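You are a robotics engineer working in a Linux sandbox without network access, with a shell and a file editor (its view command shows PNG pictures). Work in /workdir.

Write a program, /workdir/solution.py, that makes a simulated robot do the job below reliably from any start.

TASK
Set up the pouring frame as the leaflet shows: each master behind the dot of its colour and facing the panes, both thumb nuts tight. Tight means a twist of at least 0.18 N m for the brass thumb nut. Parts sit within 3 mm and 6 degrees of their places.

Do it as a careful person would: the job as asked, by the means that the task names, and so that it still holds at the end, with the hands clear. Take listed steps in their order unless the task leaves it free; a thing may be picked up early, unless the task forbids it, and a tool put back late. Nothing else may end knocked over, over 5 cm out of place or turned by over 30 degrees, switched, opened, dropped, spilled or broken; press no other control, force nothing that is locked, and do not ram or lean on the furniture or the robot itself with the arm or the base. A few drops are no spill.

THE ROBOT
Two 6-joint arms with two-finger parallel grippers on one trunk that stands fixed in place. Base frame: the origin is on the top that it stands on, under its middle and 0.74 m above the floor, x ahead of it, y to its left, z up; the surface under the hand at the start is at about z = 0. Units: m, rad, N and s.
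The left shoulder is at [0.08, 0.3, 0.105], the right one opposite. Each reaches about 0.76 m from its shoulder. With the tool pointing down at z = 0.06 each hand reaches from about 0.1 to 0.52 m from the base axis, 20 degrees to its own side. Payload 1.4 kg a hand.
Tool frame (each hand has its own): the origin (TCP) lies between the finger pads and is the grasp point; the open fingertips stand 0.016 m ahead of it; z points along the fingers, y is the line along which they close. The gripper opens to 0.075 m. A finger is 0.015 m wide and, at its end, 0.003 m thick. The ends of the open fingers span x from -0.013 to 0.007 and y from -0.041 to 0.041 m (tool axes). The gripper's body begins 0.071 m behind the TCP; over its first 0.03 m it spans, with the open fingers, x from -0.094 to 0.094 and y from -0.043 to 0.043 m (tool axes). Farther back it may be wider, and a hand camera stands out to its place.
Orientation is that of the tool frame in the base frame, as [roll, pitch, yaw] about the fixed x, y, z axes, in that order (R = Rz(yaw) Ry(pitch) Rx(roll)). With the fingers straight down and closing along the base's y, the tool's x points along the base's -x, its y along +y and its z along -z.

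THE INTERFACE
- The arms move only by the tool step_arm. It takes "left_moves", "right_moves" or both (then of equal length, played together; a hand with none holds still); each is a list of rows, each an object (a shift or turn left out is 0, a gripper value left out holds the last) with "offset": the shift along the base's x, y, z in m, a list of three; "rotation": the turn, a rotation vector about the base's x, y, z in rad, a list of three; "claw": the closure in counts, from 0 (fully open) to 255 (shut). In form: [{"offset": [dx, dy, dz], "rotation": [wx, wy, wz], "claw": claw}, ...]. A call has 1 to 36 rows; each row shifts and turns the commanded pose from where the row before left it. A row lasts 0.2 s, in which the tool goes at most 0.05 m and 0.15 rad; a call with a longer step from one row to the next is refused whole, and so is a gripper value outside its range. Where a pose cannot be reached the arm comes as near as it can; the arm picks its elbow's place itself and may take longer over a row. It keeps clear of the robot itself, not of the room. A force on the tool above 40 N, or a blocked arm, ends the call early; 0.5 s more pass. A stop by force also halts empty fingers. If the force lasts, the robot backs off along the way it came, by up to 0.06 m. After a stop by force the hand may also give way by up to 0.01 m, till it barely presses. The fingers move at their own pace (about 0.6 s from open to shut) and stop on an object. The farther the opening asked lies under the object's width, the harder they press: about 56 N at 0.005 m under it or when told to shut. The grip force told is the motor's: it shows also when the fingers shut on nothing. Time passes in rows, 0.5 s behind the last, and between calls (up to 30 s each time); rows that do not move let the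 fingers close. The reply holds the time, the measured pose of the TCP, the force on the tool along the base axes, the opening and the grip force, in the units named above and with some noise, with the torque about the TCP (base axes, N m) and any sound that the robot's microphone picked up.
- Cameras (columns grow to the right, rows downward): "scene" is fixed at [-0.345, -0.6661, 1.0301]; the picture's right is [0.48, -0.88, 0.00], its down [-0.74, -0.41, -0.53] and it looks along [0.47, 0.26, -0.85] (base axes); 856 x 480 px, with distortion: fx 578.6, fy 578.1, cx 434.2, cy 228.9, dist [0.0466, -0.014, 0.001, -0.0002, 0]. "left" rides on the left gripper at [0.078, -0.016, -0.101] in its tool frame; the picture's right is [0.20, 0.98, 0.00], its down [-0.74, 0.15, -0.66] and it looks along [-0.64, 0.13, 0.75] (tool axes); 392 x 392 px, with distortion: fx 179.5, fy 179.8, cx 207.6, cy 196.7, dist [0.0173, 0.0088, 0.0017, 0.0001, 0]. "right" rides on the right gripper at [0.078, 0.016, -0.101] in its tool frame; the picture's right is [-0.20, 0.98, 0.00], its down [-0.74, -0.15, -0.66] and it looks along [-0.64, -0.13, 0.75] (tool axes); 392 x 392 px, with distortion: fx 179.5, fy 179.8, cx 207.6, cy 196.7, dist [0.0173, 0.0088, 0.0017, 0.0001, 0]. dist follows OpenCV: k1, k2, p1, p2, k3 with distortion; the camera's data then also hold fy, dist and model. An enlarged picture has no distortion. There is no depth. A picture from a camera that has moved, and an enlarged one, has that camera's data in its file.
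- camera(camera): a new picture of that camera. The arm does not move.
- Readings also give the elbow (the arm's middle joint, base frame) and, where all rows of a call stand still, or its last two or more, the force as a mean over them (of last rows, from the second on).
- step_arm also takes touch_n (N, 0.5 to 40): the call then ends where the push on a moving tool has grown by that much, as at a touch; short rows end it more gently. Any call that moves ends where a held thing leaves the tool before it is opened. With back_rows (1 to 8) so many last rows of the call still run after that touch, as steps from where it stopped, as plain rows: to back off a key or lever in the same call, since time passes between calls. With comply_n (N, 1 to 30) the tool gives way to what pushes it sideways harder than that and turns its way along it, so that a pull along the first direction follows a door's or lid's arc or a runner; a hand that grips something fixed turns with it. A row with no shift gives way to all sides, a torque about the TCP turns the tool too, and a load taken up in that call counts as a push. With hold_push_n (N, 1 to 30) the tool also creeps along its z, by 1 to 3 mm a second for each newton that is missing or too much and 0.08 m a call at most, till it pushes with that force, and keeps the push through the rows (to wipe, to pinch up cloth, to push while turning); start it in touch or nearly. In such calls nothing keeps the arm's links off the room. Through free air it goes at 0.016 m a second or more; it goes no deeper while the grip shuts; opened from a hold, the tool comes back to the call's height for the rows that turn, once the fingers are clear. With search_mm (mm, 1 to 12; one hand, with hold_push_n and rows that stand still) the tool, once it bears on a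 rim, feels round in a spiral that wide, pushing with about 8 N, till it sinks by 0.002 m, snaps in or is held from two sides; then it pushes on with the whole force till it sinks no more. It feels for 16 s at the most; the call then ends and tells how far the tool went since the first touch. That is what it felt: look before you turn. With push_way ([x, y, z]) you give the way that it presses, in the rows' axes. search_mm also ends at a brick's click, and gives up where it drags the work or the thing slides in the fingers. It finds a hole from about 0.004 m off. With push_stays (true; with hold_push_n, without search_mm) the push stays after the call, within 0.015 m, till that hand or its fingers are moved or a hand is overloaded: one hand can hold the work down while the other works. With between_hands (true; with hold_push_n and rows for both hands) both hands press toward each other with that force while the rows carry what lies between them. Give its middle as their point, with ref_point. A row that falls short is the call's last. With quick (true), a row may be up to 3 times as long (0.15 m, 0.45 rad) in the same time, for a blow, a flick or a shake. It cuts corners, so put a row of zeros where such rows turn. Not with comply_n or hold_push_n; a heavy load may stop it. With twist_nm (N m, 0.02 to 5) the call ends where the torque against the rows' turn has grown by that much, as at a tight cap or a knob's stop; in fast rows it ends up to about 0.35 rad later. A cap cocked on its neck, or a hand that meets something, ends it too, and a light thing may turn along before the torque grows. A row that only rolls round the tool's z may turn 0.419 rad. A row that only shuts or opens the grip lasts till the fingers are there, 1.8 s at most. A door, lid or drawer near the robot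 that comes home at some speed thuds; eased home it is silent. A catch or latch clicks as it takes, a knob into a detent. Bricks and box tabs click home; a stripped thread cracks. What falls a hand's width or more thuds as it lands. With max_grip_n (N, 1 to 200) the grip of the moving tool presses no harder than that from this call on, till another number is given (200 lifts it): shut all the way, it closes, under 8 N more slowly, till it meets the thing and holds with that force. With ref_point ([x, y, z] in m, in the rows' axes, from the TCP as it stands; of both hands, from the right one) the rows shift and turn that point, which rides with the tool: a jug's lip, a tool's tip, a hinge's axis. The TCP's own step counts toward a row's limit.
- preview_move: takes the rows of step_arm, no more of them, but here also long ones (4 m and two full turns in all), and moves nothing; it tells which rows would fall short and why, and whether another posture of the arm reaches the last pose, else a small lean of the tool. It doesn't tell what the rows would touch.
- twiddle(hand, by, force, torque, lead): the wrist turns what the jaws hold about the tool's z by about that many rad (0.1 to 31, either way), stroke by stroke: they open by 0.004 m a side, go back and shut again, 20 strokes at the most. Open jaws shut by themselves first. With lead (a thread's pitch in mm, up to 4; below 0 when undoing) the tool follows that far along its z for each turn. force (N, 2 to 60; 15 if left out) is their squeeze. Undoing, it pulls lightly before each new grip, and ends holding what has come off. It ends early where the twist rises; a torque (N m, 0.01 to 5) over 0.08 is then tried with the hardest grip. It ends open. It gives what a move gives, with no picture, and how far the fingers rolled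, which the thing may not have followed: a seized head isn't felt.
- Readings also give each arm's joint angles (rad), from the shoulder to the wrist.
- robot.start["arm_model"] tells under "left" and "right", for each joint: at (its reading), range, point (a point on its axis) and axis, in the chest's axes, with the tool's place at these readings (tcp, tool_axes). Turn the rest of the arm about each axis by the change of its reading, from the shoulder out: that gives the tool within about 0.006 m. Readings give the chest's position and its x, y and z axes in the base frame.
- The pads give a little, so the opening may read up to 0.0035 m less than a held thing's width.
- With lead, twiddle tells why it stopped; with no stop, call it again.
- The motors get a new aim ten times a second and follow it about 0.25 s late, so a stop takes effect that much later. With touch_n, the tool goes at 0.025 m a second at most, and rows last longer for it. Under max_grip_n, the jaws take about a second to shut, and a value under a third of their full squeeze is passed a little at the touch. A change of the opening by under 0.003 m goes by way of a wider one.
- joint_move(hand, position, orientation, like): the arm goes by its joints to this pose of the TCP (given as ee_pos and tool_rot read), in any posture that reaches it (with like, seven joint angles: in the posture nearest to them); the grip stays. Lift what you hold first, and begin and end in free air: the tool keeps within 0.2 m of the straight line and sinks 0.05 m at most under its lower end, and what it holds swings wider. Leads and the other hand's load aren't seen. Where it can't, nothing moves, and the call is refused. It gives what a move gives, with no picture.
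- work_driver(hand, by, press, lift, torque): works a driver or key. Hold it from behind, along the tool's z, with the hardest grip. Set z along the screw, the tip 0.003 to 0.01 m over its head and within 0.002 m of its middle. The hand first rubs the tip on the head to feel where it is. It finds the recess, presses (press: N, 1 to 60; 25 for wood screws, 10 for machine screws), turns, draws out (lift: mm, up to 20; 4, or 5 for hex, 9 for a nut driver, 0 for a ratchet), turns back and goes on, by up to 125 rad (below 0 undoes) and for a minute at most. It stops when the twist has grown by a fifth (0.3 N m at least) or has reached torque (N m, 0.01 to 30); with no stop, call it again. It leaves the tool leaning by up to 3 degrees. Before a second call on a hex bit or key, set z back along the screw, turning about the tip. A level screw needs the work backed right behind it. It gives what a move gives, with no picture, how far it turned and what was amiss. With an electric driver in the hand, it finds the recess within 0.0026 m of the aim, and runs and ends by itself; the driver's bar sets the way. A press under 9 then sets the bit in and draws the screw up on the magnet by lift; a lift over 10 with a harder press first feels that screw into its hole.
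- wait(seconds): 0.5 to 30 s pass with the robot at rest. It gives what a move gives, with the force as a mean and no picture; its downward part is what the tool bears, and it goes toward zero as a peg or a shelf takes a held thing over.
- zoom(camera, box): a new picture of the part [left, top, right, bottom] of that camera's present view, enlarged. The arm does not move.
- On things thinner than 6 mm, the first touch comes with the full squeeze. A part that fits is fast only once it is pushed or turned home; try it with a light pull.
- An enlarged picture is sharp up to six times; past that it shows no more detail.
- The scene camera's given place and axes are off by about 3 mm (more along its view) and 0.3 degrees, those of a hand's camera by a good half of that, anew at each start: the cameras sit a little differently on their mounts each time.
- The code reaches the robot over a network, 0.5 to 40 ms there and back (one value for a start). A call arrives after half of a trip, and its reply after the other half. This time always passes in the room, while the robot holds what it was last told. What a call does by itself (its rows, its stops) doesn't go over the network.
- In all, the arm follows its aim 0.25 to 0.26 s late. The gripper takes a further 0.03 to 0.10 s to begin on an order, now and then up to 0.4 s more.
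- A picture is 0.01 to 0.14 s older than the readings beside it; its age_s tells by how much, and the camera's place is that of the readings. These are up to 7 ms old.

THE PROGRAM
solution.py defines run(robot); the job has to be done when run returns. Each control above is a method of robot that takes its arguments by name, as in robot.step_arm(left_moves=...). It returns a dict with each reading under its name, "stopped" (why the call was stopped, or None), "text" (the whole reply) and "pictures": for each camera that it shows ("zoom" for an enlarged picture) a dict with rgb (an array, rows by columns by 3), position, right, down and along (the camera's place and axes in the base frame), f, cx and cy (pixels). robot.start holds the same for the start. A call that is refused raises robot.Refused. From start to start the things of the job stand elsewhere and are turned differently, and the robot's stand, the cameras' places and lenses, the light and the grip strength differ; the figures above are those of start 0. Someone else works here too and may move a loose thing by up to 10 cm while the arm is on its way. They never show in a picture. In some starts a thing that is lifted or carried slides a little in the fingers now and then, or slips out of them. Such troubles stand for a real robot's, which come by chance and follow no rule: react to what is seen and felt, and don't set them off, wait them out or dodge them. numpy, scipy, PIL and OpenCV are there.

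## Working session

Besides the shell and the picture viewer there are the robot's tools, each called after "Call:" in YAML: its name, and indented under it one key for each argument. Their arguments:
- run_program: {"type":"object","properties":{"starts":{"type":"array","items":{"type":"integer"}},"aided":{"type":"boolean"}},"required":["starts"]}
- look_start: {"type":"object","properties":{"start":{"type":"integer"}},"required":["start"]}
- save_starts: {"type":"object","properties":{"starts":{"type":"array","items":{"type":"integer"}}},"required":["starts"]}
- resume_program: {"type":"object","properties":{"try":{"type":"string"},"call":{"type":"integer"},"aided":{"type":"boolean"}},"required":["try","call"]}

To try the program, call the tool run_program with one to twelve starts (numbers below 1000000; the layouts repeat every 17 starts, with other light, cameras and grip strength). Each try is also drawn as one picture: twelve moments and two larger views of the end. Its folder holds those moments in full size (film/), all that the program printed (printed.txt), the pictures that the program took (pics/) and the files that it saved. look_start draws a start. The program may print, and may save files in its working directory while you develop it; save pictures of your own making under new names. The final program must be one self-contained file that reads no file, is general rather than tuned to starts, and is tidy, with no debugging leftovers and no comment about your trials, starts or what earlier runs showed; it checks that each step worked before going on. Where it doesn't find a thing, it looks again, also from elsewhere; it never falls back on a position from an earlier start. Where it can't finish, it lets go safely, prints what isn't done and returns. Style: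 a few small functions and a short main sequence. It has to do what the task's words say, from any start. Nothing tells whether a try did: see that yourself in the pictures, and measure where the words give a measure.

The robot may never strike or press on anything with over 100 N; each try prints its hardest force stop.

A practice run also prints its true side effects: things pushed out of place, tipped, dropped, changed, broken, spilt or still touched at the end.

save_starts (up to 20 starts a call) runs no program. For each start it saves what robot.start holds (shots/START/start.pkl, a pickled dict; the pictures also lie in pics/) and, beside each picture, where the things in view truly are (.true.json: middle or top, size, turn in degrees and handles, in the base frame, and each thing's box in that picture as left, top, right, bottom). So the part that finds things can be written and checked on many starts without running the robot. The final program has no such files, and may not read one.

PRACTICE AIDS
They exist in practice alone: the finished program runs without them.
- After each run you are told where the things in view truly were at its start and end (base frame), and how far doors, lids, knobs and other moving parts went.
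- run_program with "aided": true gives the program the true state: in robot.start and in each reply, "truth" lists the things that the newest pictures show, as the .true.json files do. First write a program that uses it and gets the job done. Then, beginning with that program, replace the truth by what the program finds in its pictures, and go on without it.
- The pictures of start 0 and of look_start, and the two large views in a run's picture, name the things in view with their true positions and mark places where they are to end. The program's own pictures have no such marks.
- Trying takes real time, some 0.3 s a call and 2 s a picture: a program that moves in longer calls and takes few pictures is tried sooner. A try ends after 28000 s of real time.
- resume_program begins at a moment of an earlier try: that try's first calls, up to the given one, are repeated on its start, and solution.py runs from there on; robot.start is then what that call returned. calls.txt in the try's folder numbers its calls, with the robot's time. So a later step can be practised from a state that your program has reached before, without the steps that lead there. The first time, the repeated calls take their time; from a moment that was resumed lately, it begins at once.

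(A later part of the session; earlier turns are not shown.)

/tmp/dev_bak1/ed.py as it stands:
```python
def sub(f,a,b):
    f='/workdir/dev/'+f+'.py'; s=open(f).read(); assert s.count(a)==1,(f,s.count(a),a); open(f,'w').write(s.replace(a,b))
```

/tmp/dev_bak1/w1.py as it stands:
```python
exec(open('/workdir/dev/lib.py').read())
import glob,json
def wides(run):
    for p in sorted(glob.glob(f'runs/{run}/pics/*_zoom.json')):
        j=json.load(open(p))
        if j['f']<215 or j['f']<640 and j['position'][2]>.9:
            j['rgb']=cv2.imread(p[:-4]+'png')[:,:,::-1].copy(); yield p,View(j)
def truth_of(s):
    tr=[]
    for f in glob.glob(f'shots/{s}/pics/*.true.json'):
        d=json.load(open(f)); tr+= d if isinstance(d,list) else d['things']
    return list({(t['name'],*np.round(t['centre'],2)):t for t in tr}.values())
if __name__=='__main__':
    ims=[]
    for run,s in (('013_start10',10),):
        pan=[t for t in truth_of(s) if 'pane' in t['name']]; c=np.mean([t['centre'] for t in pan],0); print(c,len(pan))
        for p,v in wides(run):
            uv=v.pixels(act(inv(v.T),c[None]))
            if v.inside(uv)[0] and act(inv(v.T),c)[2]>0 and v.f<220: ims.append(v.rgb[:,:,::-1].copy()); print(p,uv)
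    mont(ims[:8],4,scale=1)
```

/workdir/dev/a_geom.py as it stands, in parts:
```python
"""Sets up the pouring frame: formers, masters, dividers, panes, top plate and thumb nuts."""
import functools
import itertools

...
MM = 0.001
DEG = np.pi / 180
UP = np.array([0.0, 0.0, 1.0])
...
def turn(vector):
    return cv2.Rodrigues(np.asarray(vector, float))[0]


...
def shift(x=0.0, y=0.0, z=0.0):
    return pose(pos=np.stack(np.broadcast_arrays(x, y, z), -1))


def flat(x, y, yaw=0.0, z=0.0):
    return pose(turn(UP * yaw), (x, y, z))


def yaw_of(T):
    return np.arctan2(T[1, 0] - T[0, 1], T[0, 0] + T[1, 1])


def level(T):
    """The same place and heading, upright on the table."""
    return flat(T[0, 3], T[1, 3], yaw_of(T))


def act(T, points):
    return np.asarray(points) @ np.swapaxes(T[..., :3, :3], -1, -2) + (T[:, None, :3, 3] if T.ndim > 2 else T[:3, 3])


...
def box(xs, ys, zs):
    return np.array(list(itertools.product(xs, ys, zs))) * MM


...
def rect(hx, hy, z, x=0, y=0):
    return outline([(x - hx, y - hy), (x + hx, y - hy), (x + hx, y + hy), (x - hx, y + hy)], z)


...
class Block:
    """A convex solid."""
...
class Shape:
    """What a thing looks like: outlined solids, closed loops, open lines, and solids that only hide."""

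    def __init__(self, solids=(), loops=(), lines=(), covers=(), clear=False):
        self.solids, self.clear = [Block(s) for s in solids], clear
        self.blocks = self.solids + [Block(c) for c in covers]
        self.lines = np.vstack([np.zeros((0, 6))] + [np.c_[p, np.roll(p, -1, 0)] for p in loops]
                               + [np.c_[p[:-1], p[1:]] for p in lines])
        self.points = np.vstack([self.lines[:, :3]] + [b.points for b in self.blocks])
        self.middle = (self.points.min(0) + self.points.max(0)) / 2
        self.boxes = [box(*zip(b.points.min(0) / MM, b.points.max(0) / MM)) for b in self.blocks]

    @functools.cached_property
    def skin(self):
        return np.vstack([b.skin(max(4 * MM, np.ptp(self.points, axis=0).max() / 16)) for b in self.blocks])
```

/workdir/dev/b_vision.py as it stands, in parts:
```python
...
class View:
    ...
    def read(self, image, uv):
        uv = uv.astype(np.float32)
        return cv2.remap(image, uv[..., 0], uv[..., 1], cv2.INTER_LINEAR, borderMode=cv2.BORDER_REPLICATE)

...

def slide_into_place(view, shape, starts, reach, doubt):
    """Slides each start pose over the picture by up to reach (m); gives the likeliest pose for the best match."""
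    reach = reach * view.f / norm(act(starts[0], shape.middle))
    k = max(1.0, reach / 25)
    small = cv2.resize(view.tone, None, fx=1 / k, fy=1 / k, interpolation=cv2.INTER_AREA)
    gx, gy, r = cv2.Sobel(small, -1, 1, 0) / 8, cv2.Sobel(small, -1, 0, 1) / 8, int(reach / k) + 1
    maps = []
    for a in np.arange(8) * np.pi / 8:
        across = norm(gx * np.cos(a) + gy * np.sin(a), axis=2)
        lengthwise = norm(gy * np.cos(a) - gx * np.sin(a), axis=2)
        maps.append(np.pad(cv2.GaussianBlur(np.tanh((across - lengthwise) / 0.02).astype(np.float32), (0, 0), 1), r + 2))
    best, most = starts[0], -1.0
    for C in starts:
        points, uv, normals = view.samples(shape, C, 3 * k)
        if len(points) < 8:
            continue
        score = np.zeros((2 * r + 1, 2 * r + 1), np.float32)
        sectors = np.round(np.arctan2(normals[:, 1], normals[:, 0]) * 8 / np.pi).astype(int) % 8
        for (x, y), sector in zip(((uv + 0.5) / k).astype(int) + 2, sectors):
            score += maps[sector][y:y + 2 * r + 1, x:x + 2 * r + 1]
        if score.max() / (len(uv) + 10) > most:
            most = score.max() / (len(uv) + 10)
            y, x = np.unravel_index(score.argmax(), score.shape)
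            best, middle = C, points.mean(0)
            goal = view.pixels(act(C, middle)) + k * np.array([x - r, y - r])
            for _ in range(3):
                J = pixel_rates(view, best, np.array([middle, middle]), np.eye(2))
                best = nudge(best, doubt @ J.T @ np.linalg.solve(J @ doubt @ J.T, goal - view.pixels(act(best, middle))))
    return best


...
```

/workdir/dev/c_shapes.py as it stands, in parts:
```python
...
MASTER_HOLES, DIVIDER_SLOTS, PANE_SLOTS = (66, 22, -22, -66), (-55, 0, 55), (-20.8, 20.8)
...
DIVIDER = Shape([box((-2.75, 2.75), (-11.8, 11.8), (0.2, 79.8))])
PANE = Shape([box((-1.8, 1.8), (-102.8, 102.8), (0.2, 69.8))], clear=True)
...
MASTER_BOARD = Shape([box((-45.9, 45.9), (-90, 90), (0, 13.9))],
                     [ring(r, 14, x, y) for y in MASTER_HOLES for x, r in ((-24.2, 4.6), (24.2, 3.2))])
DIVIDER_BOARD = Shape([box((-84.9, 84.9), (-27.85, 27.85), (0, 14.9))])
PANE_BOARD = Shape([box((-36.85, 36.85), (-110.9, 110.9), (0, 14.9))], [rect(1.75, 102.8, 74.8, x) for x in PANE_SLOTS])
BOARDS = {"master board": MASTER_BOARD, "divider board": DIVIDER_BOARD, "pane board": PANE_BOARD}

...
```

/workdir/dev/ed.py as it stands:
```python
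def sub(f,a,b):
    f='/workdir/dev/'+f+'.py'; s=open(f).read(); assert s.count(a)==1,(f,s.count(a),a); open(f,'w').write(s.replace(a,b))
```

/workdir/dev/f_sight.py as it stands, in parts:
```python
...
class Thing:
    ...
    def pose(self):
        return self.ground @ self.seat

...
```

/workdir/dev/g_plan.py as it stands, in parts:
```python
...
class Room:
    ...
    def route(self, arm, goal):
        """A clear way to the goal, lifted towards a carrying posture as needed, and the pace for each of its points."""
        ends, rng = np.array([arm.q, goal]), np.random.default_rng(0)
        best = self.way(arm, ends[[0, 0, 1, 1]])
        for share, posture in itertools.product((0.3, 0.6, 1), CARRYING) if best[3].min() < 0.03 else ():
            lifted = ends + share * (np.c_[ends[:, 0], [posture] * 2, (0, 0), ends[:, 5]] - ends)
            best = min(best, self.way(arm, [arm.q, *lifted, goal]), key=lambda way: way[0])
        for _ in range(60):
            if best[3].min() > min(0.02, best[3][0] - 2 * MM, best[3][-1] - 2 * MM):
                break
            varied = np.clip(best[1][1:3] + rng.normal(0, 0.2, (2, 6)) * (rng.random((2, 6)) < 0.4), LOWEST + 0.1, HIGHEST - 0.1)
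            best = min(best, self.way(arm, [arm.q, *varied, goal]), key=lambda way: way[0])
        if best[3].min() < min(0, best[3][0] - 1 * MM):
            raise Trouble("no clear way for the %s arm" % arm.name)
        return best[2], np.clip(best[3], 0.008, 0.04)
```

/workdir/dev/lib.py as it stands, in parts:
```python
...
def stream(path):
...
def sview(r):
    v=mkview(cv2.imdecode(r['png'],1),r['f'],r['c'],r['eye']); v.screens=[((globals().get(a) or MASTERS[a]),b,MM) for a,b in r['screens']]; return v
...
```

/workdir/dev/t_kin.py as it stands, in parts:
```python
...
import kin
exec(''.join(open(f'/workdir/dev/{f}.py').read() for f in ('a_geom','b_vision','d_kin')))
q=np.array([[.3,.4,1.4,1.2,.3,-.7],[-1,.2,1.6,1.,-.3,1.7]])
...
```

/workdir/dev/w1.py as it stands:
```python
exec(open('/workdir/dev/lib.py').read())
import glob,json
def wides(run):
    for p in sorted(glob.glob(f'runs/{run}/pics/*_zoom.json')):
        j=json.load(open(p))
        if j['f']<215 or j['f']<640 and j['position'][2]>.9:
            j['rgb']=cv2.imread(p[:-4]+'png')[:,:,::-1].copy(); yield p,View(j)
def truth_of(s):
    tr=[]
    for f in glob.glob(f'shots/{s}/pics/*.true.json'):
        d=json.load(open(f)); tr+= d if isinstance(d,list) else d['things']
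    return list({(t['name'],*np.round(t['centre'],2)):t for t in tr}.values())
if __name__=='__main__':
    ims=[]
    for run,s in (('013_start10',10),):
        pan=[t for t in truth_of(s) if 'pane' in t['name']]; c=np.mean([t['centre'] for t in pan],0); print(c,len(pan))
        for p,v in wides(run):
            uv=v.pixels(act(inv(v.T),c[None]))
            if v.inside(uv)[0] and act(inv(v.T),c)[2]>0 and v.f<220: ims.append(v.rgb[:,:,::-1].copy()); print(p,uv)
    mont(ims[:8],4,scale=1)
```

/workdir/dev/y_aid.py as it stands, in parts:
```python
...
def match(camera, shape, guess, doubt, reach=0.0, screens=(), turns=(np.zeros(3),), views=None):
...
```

View /workdir/dev/v/a.jpg

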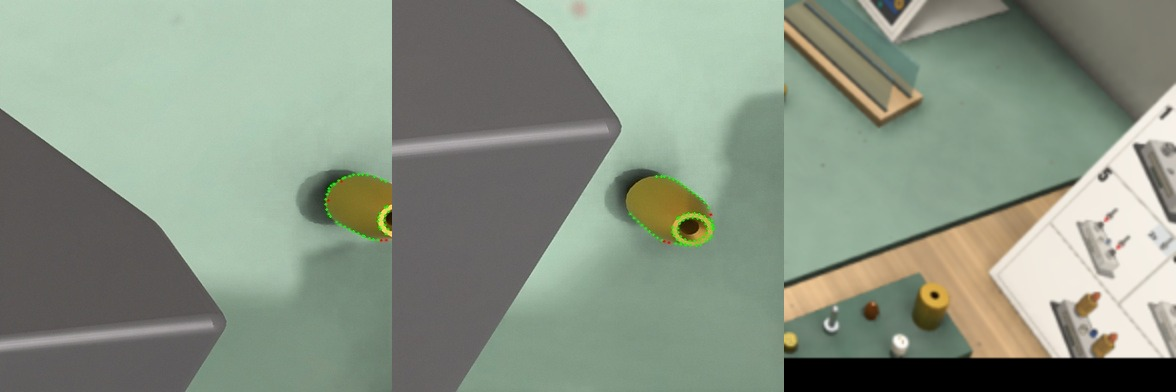

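```bash
cd /workdir && cp -r dev /tmp/dev_016 && python3 - <<'E'
import sys; sys.path.insert(0,'dev')
from ed import sub
# ---- geometry
sub('a_geom','import functools\n','import copy\nimport functools\n')
sub('a_geom','''def level(T):
    """The same place and heading, upright on the table."""
    return flat(T[0, 3], T[1, 3], yaw_of(T))
''','''def level(T, z=0.0):
    """The same place and heading, upright at that height."""
    return flat(T[0, 3], T[1, 3], yaw_of(T), z)


def tilt_of(T):
    return np.arccos(np.clip(T[2, 2], -1, 1))


def swung(T, centre, axis, degrees):
    """T turned by each of these angles about an axis through the centre."""
    return [pose(turn(np.asarray(axis) * a * DEG), centre) @ shift(*-np.asarray(centre)) @ T for a in degrees]
''')
sub('a_geom','''    @functools.cached_property
''','''    def joined(self, parts):
        """One shape of this and of the parts that stand in it."""
        whole = copy.copy(self)
        for part in parts:
            blocks = [Block(act(part.anchor, solid.points)) for solid in part.shape.solids]
            whole.solids, whole.blocks = whole.solids + blocks, whole.blocks + blocks * (not part.shape.clear)
            whole.points = np.vstack([whole.points, act(part.anchor, part.shape.points)])
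        return whole

    def resting(self, x, y, floor, tilt):
        """Its pose when it lies on the floor, so much tilted, with its middle over x, y."""
        T = pose(turn([0, tilt * DEG, 0])) @ shift(*-self.middle)
        return shift(x, y, floor - act(T, self.points)[:, 2].min()) @ T

    @functools.cached_property
''')
# ---- vision
sub('b_vision','''def slide_into_place(view, shape, starts, reach, doubt):
    """Slides each start pose over the picture by up to reach (m); gives the likeliest pose for the best match."""''',
'''def slide_into_place(view, shape, starts, reach, doubt):
    """Slides each start pose over the picture by up to reach (m); gives the best start and its likeliest slid pose."""''')
sub('b_vision','best, most = starts[0], -1.0','start, best, most = starts[0], starts[0], -1.0')
sub('b_vision','best, middle = C, points.mean(0)','start, best, middle = C, C, points.mean(0)')
sub('b_vision','''    return best


def fit_edges''','''    return start, best


def fit_edges''')
sub('c_shapes','''PANE_BOARD = Shape([box((-36.85, 36.85), (-110.9, 110.9), (0, 14.9))], [rect(1.75, 102.8, 74.8, x) for x in PANE_SLOTS])
''','''PANE_BOARD = Shape([box((-36.85, 36.85), (-110.9, 110.9), (0, 14.9))])
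''')
E
cat > dev/d3.py <<'E'
# offline test of board sightings with composite shapes
exec(open('/workdir/dev/w1.py').read().split("if __name__")[0])
import time
class P:
    def __init__(s,shape,T): s.shape,s.anchor=shape,T
def comp(r):
    C=inv(r['eye'])@r['guess']
    if r['name']=='MASTER_BOARD': return MASTER_BOARD,None
    part,slots,z=(DIVIDER,DIVIDER_SLOTS,4) if r['name']=='DIVIDER_BOARD' else (PANE,PANE_SLOTS,5)
    recog=abs(r['reach']-.015)<1e-6
    have=[x for x in slots if recog or any(n==r['name'][:-6] and norm((inv(C)@D)[:3,3]-np.array([x,0,z])*MM)<.024 for n,D in r['screens'])]
    return globals()[r['name']].joined([P(part,shift(x*MM,0,z*MM)) for x in have]),part
for s in sys.argv[1:]:
    tr=truth_of(int(s)%17); out={}
    for r in stream(f'runs/016_start{s}/matches.pkl'):
        if 'BOARD' not in r['name']: continue
        recog=abs(r['reach']-.015)<1e-6
        if recog and r['met']<.4: continue
        key={'M':'master','D':'aluminium divider','P':'clear pane'}[r['name'][0]]
        c=[t['centre'][:2] for t in tr if key in t['name'] and 'board' not in t['name']]
        true=bool(c) and norm(np.mean(c,0)-r['guess'][:2,3])<.06
        shape,part=comp(r); v=sview(r); v.screens=[x for x in v.screens if x[0] is not part]
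        starts=[inv(r['eye'])@g for g in swung(r['guess'],r['guess'][:3,3],UP,[t[2]/DEG for t in r['turns']])]
        st,C=slide_into_place(v,shape,starts,r['reach'],r['doubt']); C1,_,m1=fit_edges([v],shape,C,st,r['doubt'])
        _,C=slide_into_place(v,shape,[C1],r['reach']*.7,r['doubt']); C2,_,m2=fit_edges([v],shape,C,st,r['doubt'])
        out.setdefault((r['name'][0],'recog' if recog else 'sight',true),[]).append('%d:%d>%d>%d'%(r['n'],r['met']*100,m1*100,m2*100)+('(%.0f)'%(norm((C2-C1)[:3,3])*1e3) if norm((C2-C1)[:3,3])>.002 else ''))
    for k in sorted(out):
        if k[0]!='M' or k[1]=='sight': print(s,*k,*out[k][:14])
E
(python3 dev/d3.py 19 24 30 > /tmp/a.txt 2>&1 & python3 dev/d3.py 31 32 33 > /tmp/b.txt 2>&1; wait); cat /tmp/a.txt /tmp/b.txt
```

```text
19 D recog False 50:50>27>39(7) 52:74>30>39(10) 58:46>35>22(17) 68:68>53>55(3)
19 D recog True 81:88>83>81
19 D sight True 185:100>91>91 186:99>92>92 194:100>94>94 195:100>96>96 203:99>91>92 204:100>94>94
19 M sight True 87:96>96>96 134:100>99>99 135:100>99>99 144:95>95>95 145:95>95>95 153:87>87>87 154:84>84>84 165:84>84>84 166:84>84>84 168:80>80>82 170:84>84>84 172:85>85>85 173:85>85>85
19 P recog False 237:40>35>30(7) 260:42>40>41
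19 P recog True 29:94>91>92 228:76>77>77 231:43>51>76(12) 235:77>78>78 236:77>66>66 244:77>80>79 247:44>42>75(12) 251:76>76>77 253:78>65>67
19 P sight True 212:97>90>91 213:97>87>87 227:24>97>98 243:22>96>98 261:76>97>96 262:61>97>95
24 D recog False 34:71>47>48 35:75>55>53 72:88>50>50(4) 181:47>19>34(12) 182:65>38>38(8) 185:45>28>24(3) 190:87>51>48(6)
24 D sight False 176:57>39>38 177:84>52>53 178:56>38>39 179:79>52>54 180:52>36>39 192:70>48>49 193:80>53>53(2) 194:57>39>42(3) 195:79>54>56 196:57>41>39 197:82>55>55
24 M sight True 97:92>92>93 136:83>83>83 137:81>81>81 148:94>94>93 149:89>89>90 157:91>91>91 158:93>93>93 166:94>94>93 167:92>92>92
24 P recog True 37:99>96>96
30 D recog True 32:77>76>76 43:85>92>91
30 M sight True 138:92>93>92 175:93>93>93 176:71>67>67
30 P recog False 36:42>41>42
30 P recog True 35:64>52>56 52:44>42>42 79:94>95>95
31 D recog False 48:50>35>36 50:98>60>59
31 P recog False 71:49>36>43(5) 100:41>31>32(4) 109:48>25>29 115:45>28>28 117:41>40>38(2) 120:43>38>41(11) 121:46>28>28 125:62>31>23(5) 126:46>28>28 128:41>40>40(2) 129:46>28>28 132:45>28>28 138:48>28>28 143:49>43>47(12)
31 P recog True 52:69>70>93(11) 73:95>98>97 106:98>99>99 114:42>39>43(6) 119:94>96>96 123:99>97>97 135:97>96>96 142:71>79>81 146:51>42>40
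32 D recog False 34:58>34>33
32 D recog True 35:88>95>94
32 D sight True 154:96>88>89 155:93>90>89 163:98>90>90 164:99>91>92 201:99>93>93 203:96>81>80 205:99>85>86 206:99>86>87 214:100>94>93 215:99>92>93
32 M sight True 77:93>93>93 116:85>84>84 117:86>86>86 126:92>92>93 127:94>94>94 135:95>95>95 136:95>95>95 144:94>94>94 145:92>91>92
32 P recog False 37:45>41>40
32 P recog True 70:88>86>86
32 P sight True 223:94>92>91 224:93>91>91 237:83>92>92 238:84>94>94
33 D recog False 52:77>53>54 53:80>53>50
33 M sight True 203:94>94>94 204:97>97>97 205:96>96>95 206:94>94>94
33 P recog False 68:51>45>49(8) 81:55>43>32 113:43>40>39(9)
33 P recog True 54:98>98>98 67:98>94>95 83:87>79>77 176:46>43>41
```

```bash
cd /workdir; wc -l dev/*.py; cat dev/a_geom.py dev/b_vision.py
```

```text
   192 dev/a_geom.py
   129 dev/b_vision.py
     5 dev/build.py
    24 dev/c1.py
    11 dev/c2.py
     8 dev/c3.py
    16 dev/c4.py
   102 dev/c_shapes.py
     7 dev/d1.py
     8 dev/d2.py
    28 dev/d3.py
    94 dev/d_kin.py
   124 dev/e_arm.py
     2 dev/ed.py
    15 dev/err1.py
    31 dev/err2.py
    32 dev/err3.py
    11 dev/f2.py
    16 dev/f3.py
   141 dev/f_sight.py
    83 dev/fake.py
    88 dev/fit.py
    17 dev/g.py
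    17 dev/g2.py
    45 dev/g3.py
   134 dev/g_plan.py
    70 dev/geo.py
   183 dev/h_hands.py
   224 dev/i_find.py
   126 dev/k_main.py
    34 dev/kin.py
    25 dev/lib.py
    13 dev/list.py
     7 dev/mm.py
    14 dev/mont.py
    22 dev/mv.py
     9 dev/s1.py
    23 dev/s2.py
    16 dev/s3.py
     6 dev/s4.py
    49 dev/shp.py
     9 dev/st.py
    10 dev/t1.py
    11 dev/t_kin.py
    39 dev/t_plan.py
    14 dev/top.py
    37 dev/vis.py
    20 dev/w1.py
    12 dev/w2.py
    10 dev/w3.py
    51 dev/x1.py
    13 dev/x2.py
    19 dev/x3.py
    15 dev/x4.py
    68 dev/x5.py
    79 dev/y_aid.py
    19 dev/z_util.py
  2627 total
"""Sets up the pouring frame: formers, masters, dividers, panes, top plate and thumb nuts."""
import copy
import functools
import itertools

import cv2
import numpy as np
from numpy.linalg import inv, norm
from scipy.optimize import least_squares, linear_sum_assignment
from scipy.spatial import ConvexHull
from scipy.spatial.transform import Rotation

MM = 0.001
DEG = np.pi / 180
UP = np.array([0.0, 0.0, 1.0])


class Trouble(Exception):
    """A step did not work; the text says why."""


# ---------------------------------------------------------------- poses

def unit(v):
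    return np.asarray(v, float) / norm(v)


def turn(vector):
    return cv2.Rodrigues(np.asarray(vector, float))[0]


def turn_vector(matrix):
    return Rotation.from_matrix(matrix).as_rotvec()


def pose(rot=np.eye(3), pos=(0, 0, 0)):
    T = np.tile(np.eye(4), np.broadcast_shapes(np.shape(rot)[:-2], np.shape(pos)[:-1]) + (1, 1))
    T[..., :3, :3], T[..., :3, 3] = rot, pos
    return T


def shift(x=0.0, y=0.0, z=0.0):
    return pose(pos=np.stack(np.broadcast_arrays(x, y, z), -1))


def flat(x, y, yaw=0.0, z=0.0):
    return pose(turn(UP * yaw), (x, y, z))


def yaw_of(T):
    return np.arctan2(T[1, 0] - T[0, 1], T[0, 0] + T[1, 1])


def level(T, z=0.0):
    """The same place and heading, upright at that height."""
    return flat(T[0, 3], T[1, 3], yaw_of(T), z)


def tilt_of(T):
    return np.arccos(np.clip(T[2, 2], -1, 1))


def swung(T, centre, axis, degrees):
    """T turned by each of these angles about an axis through the centre."""
    return [pose(turn(np.asarray(axis) * a * DEG), centre) @ shift(*-np.asarray(centre)) @ T for a in degrees]


def act(T, points):
    return np.asarray(points) @ np.swapaxes(T[..., :3, :3], -1, -2) + (T[:, None, :3, 3] if T.ndim > 2 else T[:3, 3])


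def nudge(T, x):
    """T turned by x[:3] and shifted by x[3:], in its own axes."""
    return T @ pose(turn(x[:3]), x[3:])


def offset(A, B):
    """The nudge that takes A to B."""
    D = inv(A) @ B
    return np.concatenate([turn_vector(D[..., :3, :3]), D[..., :3, 3]], -1)


def adjoint(T):
    """Maps a nudge of (A @ T) to the same nudge of A."""
    R = T[:3, :3]
    return np.block([[R, np.zeros((3, 3))], [np.cross(T[:3, 3], R.T).T, R]])


def spread(degrees, millimetres):
    """Covariance of a nudge."""
    return np.diag(np.r_[np.ones(3) * degrees * DEG, np.ones(3) * millimetres * MM] ** 2)


# ---------------------------------------------------------------- shapes (built from mm)

def box(xs, ys, zs):
    return np.array(list(itertools.product(xs, ys, zs))) * MM


def outline(corners, z):
    return np.c_[np.array(corners, float), np.full(len(corners), z)] * MM


def ring(radius, z, x=0, y=0, n=24):
    a = np.arange(n) * 2 * np.pi / n
    return outline(np.c_[x + radius * np.cos(a), y + radius * np.sin(a)], z)


def rect(hx, hy, z, x=0, y=0):
    return outline([(x - hx, y - hy), (x + hx, y - hy), (x + hx, y + hy), (x - hx, y + hy)], z)


def lathe(profile, x=0, y=0, n=24):
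    return np.vstack([ring(r, z, x, y, n) for r, z in profile])


def face(points, x):
    """Points (y, z) on an upright face."""
    return np.c_[np.broadcast_to(x, len(points)), points] * MM


def disc(radius, z):
    return ring(radius, 0, 0, z)[:, :2] / MM


def slab(points, x):
    return np.vstack([face(points, x), face(points, -x)])


class Block:
    """A convex solid."""

    def __init__(self, points):
        hull = ConvexHull(points)
        eq = hull.equations
        self.points, self.planes = points, np.unique(eq.round(7), axis=0)
        self.edges = np.array([np.r_[points[np.delete(face, k)].ravel(), eq[i], eq[j]]
                               for i, face in enumerate(hull.simplices) for k, j in enumerate(hull.neighbors[i])
                               if j > i and eq[i, :3] @ eq[j, :3] < 0.99999])

    def seen_edges(self, eye):
        """Its outline and the sharp edges that face the eye."""
        E = self.edges
        a, b = E[:, 6:9] @ eye + E[:, 9] > 0, E[:, 10:13] @ eye + E[:, 13] > 0
        return E[(a != b) | (a & b & ((E[:, 6:9] * E[:, 10:13]).sum(1) < 0.5)), :6]

    def hides(self, points, eye, grow):
        a = points @ self.planes[:, :3].T + self.planes[:, 3] - grow
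        b = self.planes[:, :3] @ eye + self.planes[:, 3] - grow
        t = a / np.where(np.abs(a - b) < 1e-12, 1e-12, a - b)
        return np.where(a > 0, np.where(b > 0, 2, t), 0).max(1) < np.where((b > 0) & (a <= 0), t, 1).min(1)

    def skin(self, step):
        """Points about step apart all over its surface."""
        cloud = []
        for a, b, c in self.points[ConvexHull(self.points).simplices]:
            n = int(max(norm(b - a), norm(c - a)) / step * 1.5) + 1
            u, v = np.mgrid[:n + 1, :n + 1].reshape(2, -1, 1) / n
            cloud.append((a + u * (b - a) + v * (c - a))[(u + v)[:, 0] <= 1.0001])
        cloud = np.vstack([self.points] + cloud)
        return cloud[np.unique(np.round(cloud / step), axis=0, return_index=True)[1]]


class Shape:
    """What a thing looks like: outlined solids, closed loops, open lines, and solids that only hide."""

    def __init__(self, solids=(), loops=(), lines=(), covers=(), clear=False):
        self.solids, self.clear = [Block(s) for s in solids], clear
        self.blocks = self.solids + [Block(c) for c in covers]
        self.lines = np.vstack([np.zeros((0, 6))] + [np.c_[p, np.roll(p, -1, 0)] for p in loops]
                               + [np.c_[p[:-1], p[1:]] for p in lines])
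        self.points = np.vstack([self.lines[:, :3]] + [b.points for b in self.blocks])
        self.middle = (self.points.min(0) + self.points.max(0)) / 2
        self.boxes = [box(*zip(b.points.min(0) / MM, b.points.max(0) / MM)) for b in self.blocks]

    def joined(self, parts):
        """One shape of this and of the parts that stand in it."""
        whole = copy.copy(self)
        for part in parts:
            blocks = [Block(act(part.anchor, solid.points)) for solid in part.shape.solids]
            whole.solids, whole.blocks = whole.solids + blocks, whole.blocks + blocks * (not part.shape.clear)
            whole.points = np.vstack([whole.points, act(part.anchor, part.shape.points)])
        return whole

    def resting(self, x, y, floor, tilt):
        """Its pose when it lies on the floor, so much tilted, with its middle over x, y."""
        T = pose(turn([0, tilt * DEG, 0])) @ shift(*-self.middle)
        return shift(x, y, floor - act(T, self.points)[:, 2].min()) @ T

    def skin(self):
        return np.vstack([b.skin(max(4 * MM, np.ptp(self.points, axis=0).max() / 16)) for b in self.blocks])


# ---------------------------------------------------------------- pictures

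class View:
    """An undistorted picture. Poses named C are in its camera's axes."""

    def __init__(self, picture):
        self.rgb, self.f = picture["rgb"], picture["f"]
        self.centre = np.array([picture["cx"], picture["cy"]])
        u, _, v = np.linalg.svd(np.column_stack([picture["right"], picture["down"], picture["along"]]))
        self.T = pose(u @ v, picture["position"])
        self.tone = cv2.GaussianBlur(np.sqrt(self.rgb.astype(np.float32) / 255 + 0.02), (0, 0), 0.8)
        self.screens = []

    def pixels(self, points):
        return self.centre + self.f * points[..., :2] / np.maximum(points[..., 2:], 1e-3)

    def rays(self, uv):
        return np.concatenate([(uv - self.centre) / self.f, np.ones_like(uv[..., :1])], -1)

    def inside(self, uv):
        return ((uv > 3) & (uv < np.array(self.rgb.shape[1::-1]) - 4)).all(-1)

    def read(self, image, uv):
        uv = uv.astype(np.float32)
        return cv2.remap(image, uv[..., 0], uv[..., 1], cv2.INTER_LINEAR, borderMode=cv2.BORDER_REPLICATE)

    def samples(self, shape, C, step=5):
        """Points along the visible edges of a shape: (points, their pixels, the edges' normals there)."""
        eye = inv(C)[:3, 3]
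        E = np.vstack([shape.lines] + [s.seen_edges(eye) for s in shape.solids])
        a, b = act(C, E[:, :3]), act(C, E[:, 3:])
        length = np.minimum(norm(self.pixels(a) - self.pixels(b), axis=1), 2000)
        ends = np.r_[0, np.cumsum(length)]
        t = np.arange(step / 2, ends[-1], step)
        k = np.searchsorted(ends, t, "right") - 1
        along = E[k, 3:] - E[k, :3]
        points = E[k, :3] + ((t - ends[k]) / length[k])[:, None] * along
        keep = self.inside(self.pixels(act(C, points))) & (act(C, points)[:, 2] > 0.02)
        points, along = points[keep], along[keep]
        for other, D, grow in [(shape, C, -0.4 * MM)] + self.screens:
            for block in [] if other.clear else other.blocks:
                keep = ~block.hides(act(inv(D) @ C, points), inv(D)[:3, 3], grow)
                points, along = points[keep], along[keep]
        uv = self.pixels(act(C, points))
        d = self.pixels(act(C, points + 1e-3 * along)) - uv
        return points, uv, d[:, ::-1] * [1, -1] / (norm(d, axis=1)[:, None] + 1e-12)

    def nearest_edges(self, uv, normals, reach):
        """How far along each normal the likeliest edge lies, and how strong it is."""
        t = np.arange(-reach - 1, reach + 1.01, 0.5)
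        line = uv[:, None] + t[None, :, None] * normals[:, None]
        beside = (normals[:, ::-1] * [1, -1])[:, None]
        profile = sum(self.read(self.tone, line + k * beside) for k in (-1, 0, 1)) / 3
        slope, t = norm(profile[:, 2:] - profile[:, :-2], axis=2), t[2:-2]
        before, here, after = slope[:, :-2], slope[:, 1:-1], slope[:, 2:]
        merit = np.where((here >= after) & (here > before), np.sqrt(here) * np.exp(-0.5 * (t / (0.6 * reach)) ** 2), 0)
        k = np.arange(len(uv)), merit.argmax(1)
        bend = np.minimum(before[k] - 2 * here[k] + after[k], -1e-9)
        found = merit[k] > 0
        return np.where(found, t[k[1]] + 0.25 * (before[k] - after[k]) / bend, 0), here[k] * found


def pixel_rates(view, C, points, directions):
    """How fast each point's pixel moves in its direction as C is nudged."""
    Q = act(C, points)
    g = np.c_[directions, -(directions * Q[:, :2]).sum(1) / Q[:, 2]] * (view.f / Q[:, 2:]) @ C[:3, :3]
    return np.c_[np.cross(points, g), g]


def slide_into_place(view, shape, starts, reach, doubt):
    """Slides each start pose over the picture by up to reach (m); gives the best start and its likeliest slid pose."""
    reach = reach * view.f / norm(act(starts[0], shape.middle))
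    k = max(1.0, reach / 25)
    small = cv2.resize(view.tone, None, fx=1 / k, fy=1 / k, interpolation=cv2.INTER_AREA)
    gx, gy, r = cv2.Sobel(small, -1, 1, 0) / 8, cv2.Sobel(small, -1, 0, 1) / 8, int(reach / k) + 1
    maps = []
    for a in np.arange(8) * np.pi / 8:
        across = norm(gx * np.cos(a) + gy * np.sin(a), axis=2)
        lengthwise = norm(gy * np.cos(a) - gx * np.sin(a), axis=2)
        maps.append(np.pad(cv2.GaussianBlur(np.tanh((across - lengthwise) / 0.02).astype(np.float32), (0, 0), 1), r + 2))
    start, best, most = starts[0], starts[0], -1.0
    for C in starts:
        points, uv, normals = view.samples(shape, C, 3 * k)
        if len(points) < 8:
            continue
        score = np.zeros((2 * r + 1, 2 * r + 1), np.float32)
        sectors = np.round(np.arctan2(normals[:, 1], normals[:, 0]) * 8 / np.pi).astype(int) % 8
        for (x, y), sector in zip(((uv + 0.5) / k).astype(int) + 2, sectors):
            score += maps[sector][y:y + 2 * r + 1, x:x + 2 * r + 1]
        if score.max() / (len(uv) + 10) > most:
            most = score.max() / (len(uv) + 10)
            y, x = np.unravel_index(score.argmax(), score.shape)
            start, best, middle = C, C, points.mean(0)
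            goal = view.pixels(act(C, middle)) + k * np.array([x - r, y - r])
            for _ in range(3):
                J = pixel_rates(view, best, np.array([middle, middle]), np.eye(2))
                best = nudge(best, doubt @ J.T @ np.linalg.solve(J @ doubt @ J.T, goal - view.pixels(act(best, middle))))
    return start, best


def fit_edges(views, shape, C, expected, doubt, reaches=(8, 6, 4, 3, 2.5, 2)):
    """Refines C on the edges, given an expected pose and its covariance: (C, information, share of edges met).

    In that share, the edges across a long thing count as much as those along it."""
    prior = inv(doubt)
    for reach in reaches:
        matches = []
        for view in views:
            points, uv, normals = view.samples(shape, C)
            if len(points):
                along, strength = view.nearest_edges(uv, normals, reach)
                matches.append((view, points, uv + along[:, None] * normals, normals, np.clip(strength / 0.03, 0, 1)))
        if sum(len(m[1]) for m in matches) < 12:
            return C, np.zeros((6, 6)), 0.0
        for _ in range(3):
            info, pull, met = np.zeros((6, 6)), -prior @ offset(expected, C), []
            for view, points, found, normals, trust in matches:
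                miss = ((found - view.pixels(act(C, points))) * normals).sum(1)
                J = pixel_rates(view, C, points, normals)
                weight = 0.5 * trust * (trust > 0.25) / (1 + (miss / (0.25 * reach)) ** 2)
                info += J.T @ (J * weight[:, None])
                pull += J.T @ (weight * miss)
                met.append((trust > 0.25) & (np.abs(miss) < 1.0))
            C = nudge(C, np.linalg.solve(info + prior, pull))
    normals = np.vstack([m[3] for m in matches])
    shares = (normals @ np.linalg.eigh(normals.T @ normals)[1]) ** 2 + 0.02
    return C, info, (np.concatenate(met) @ shares / shares.sum(0)).mean()
```

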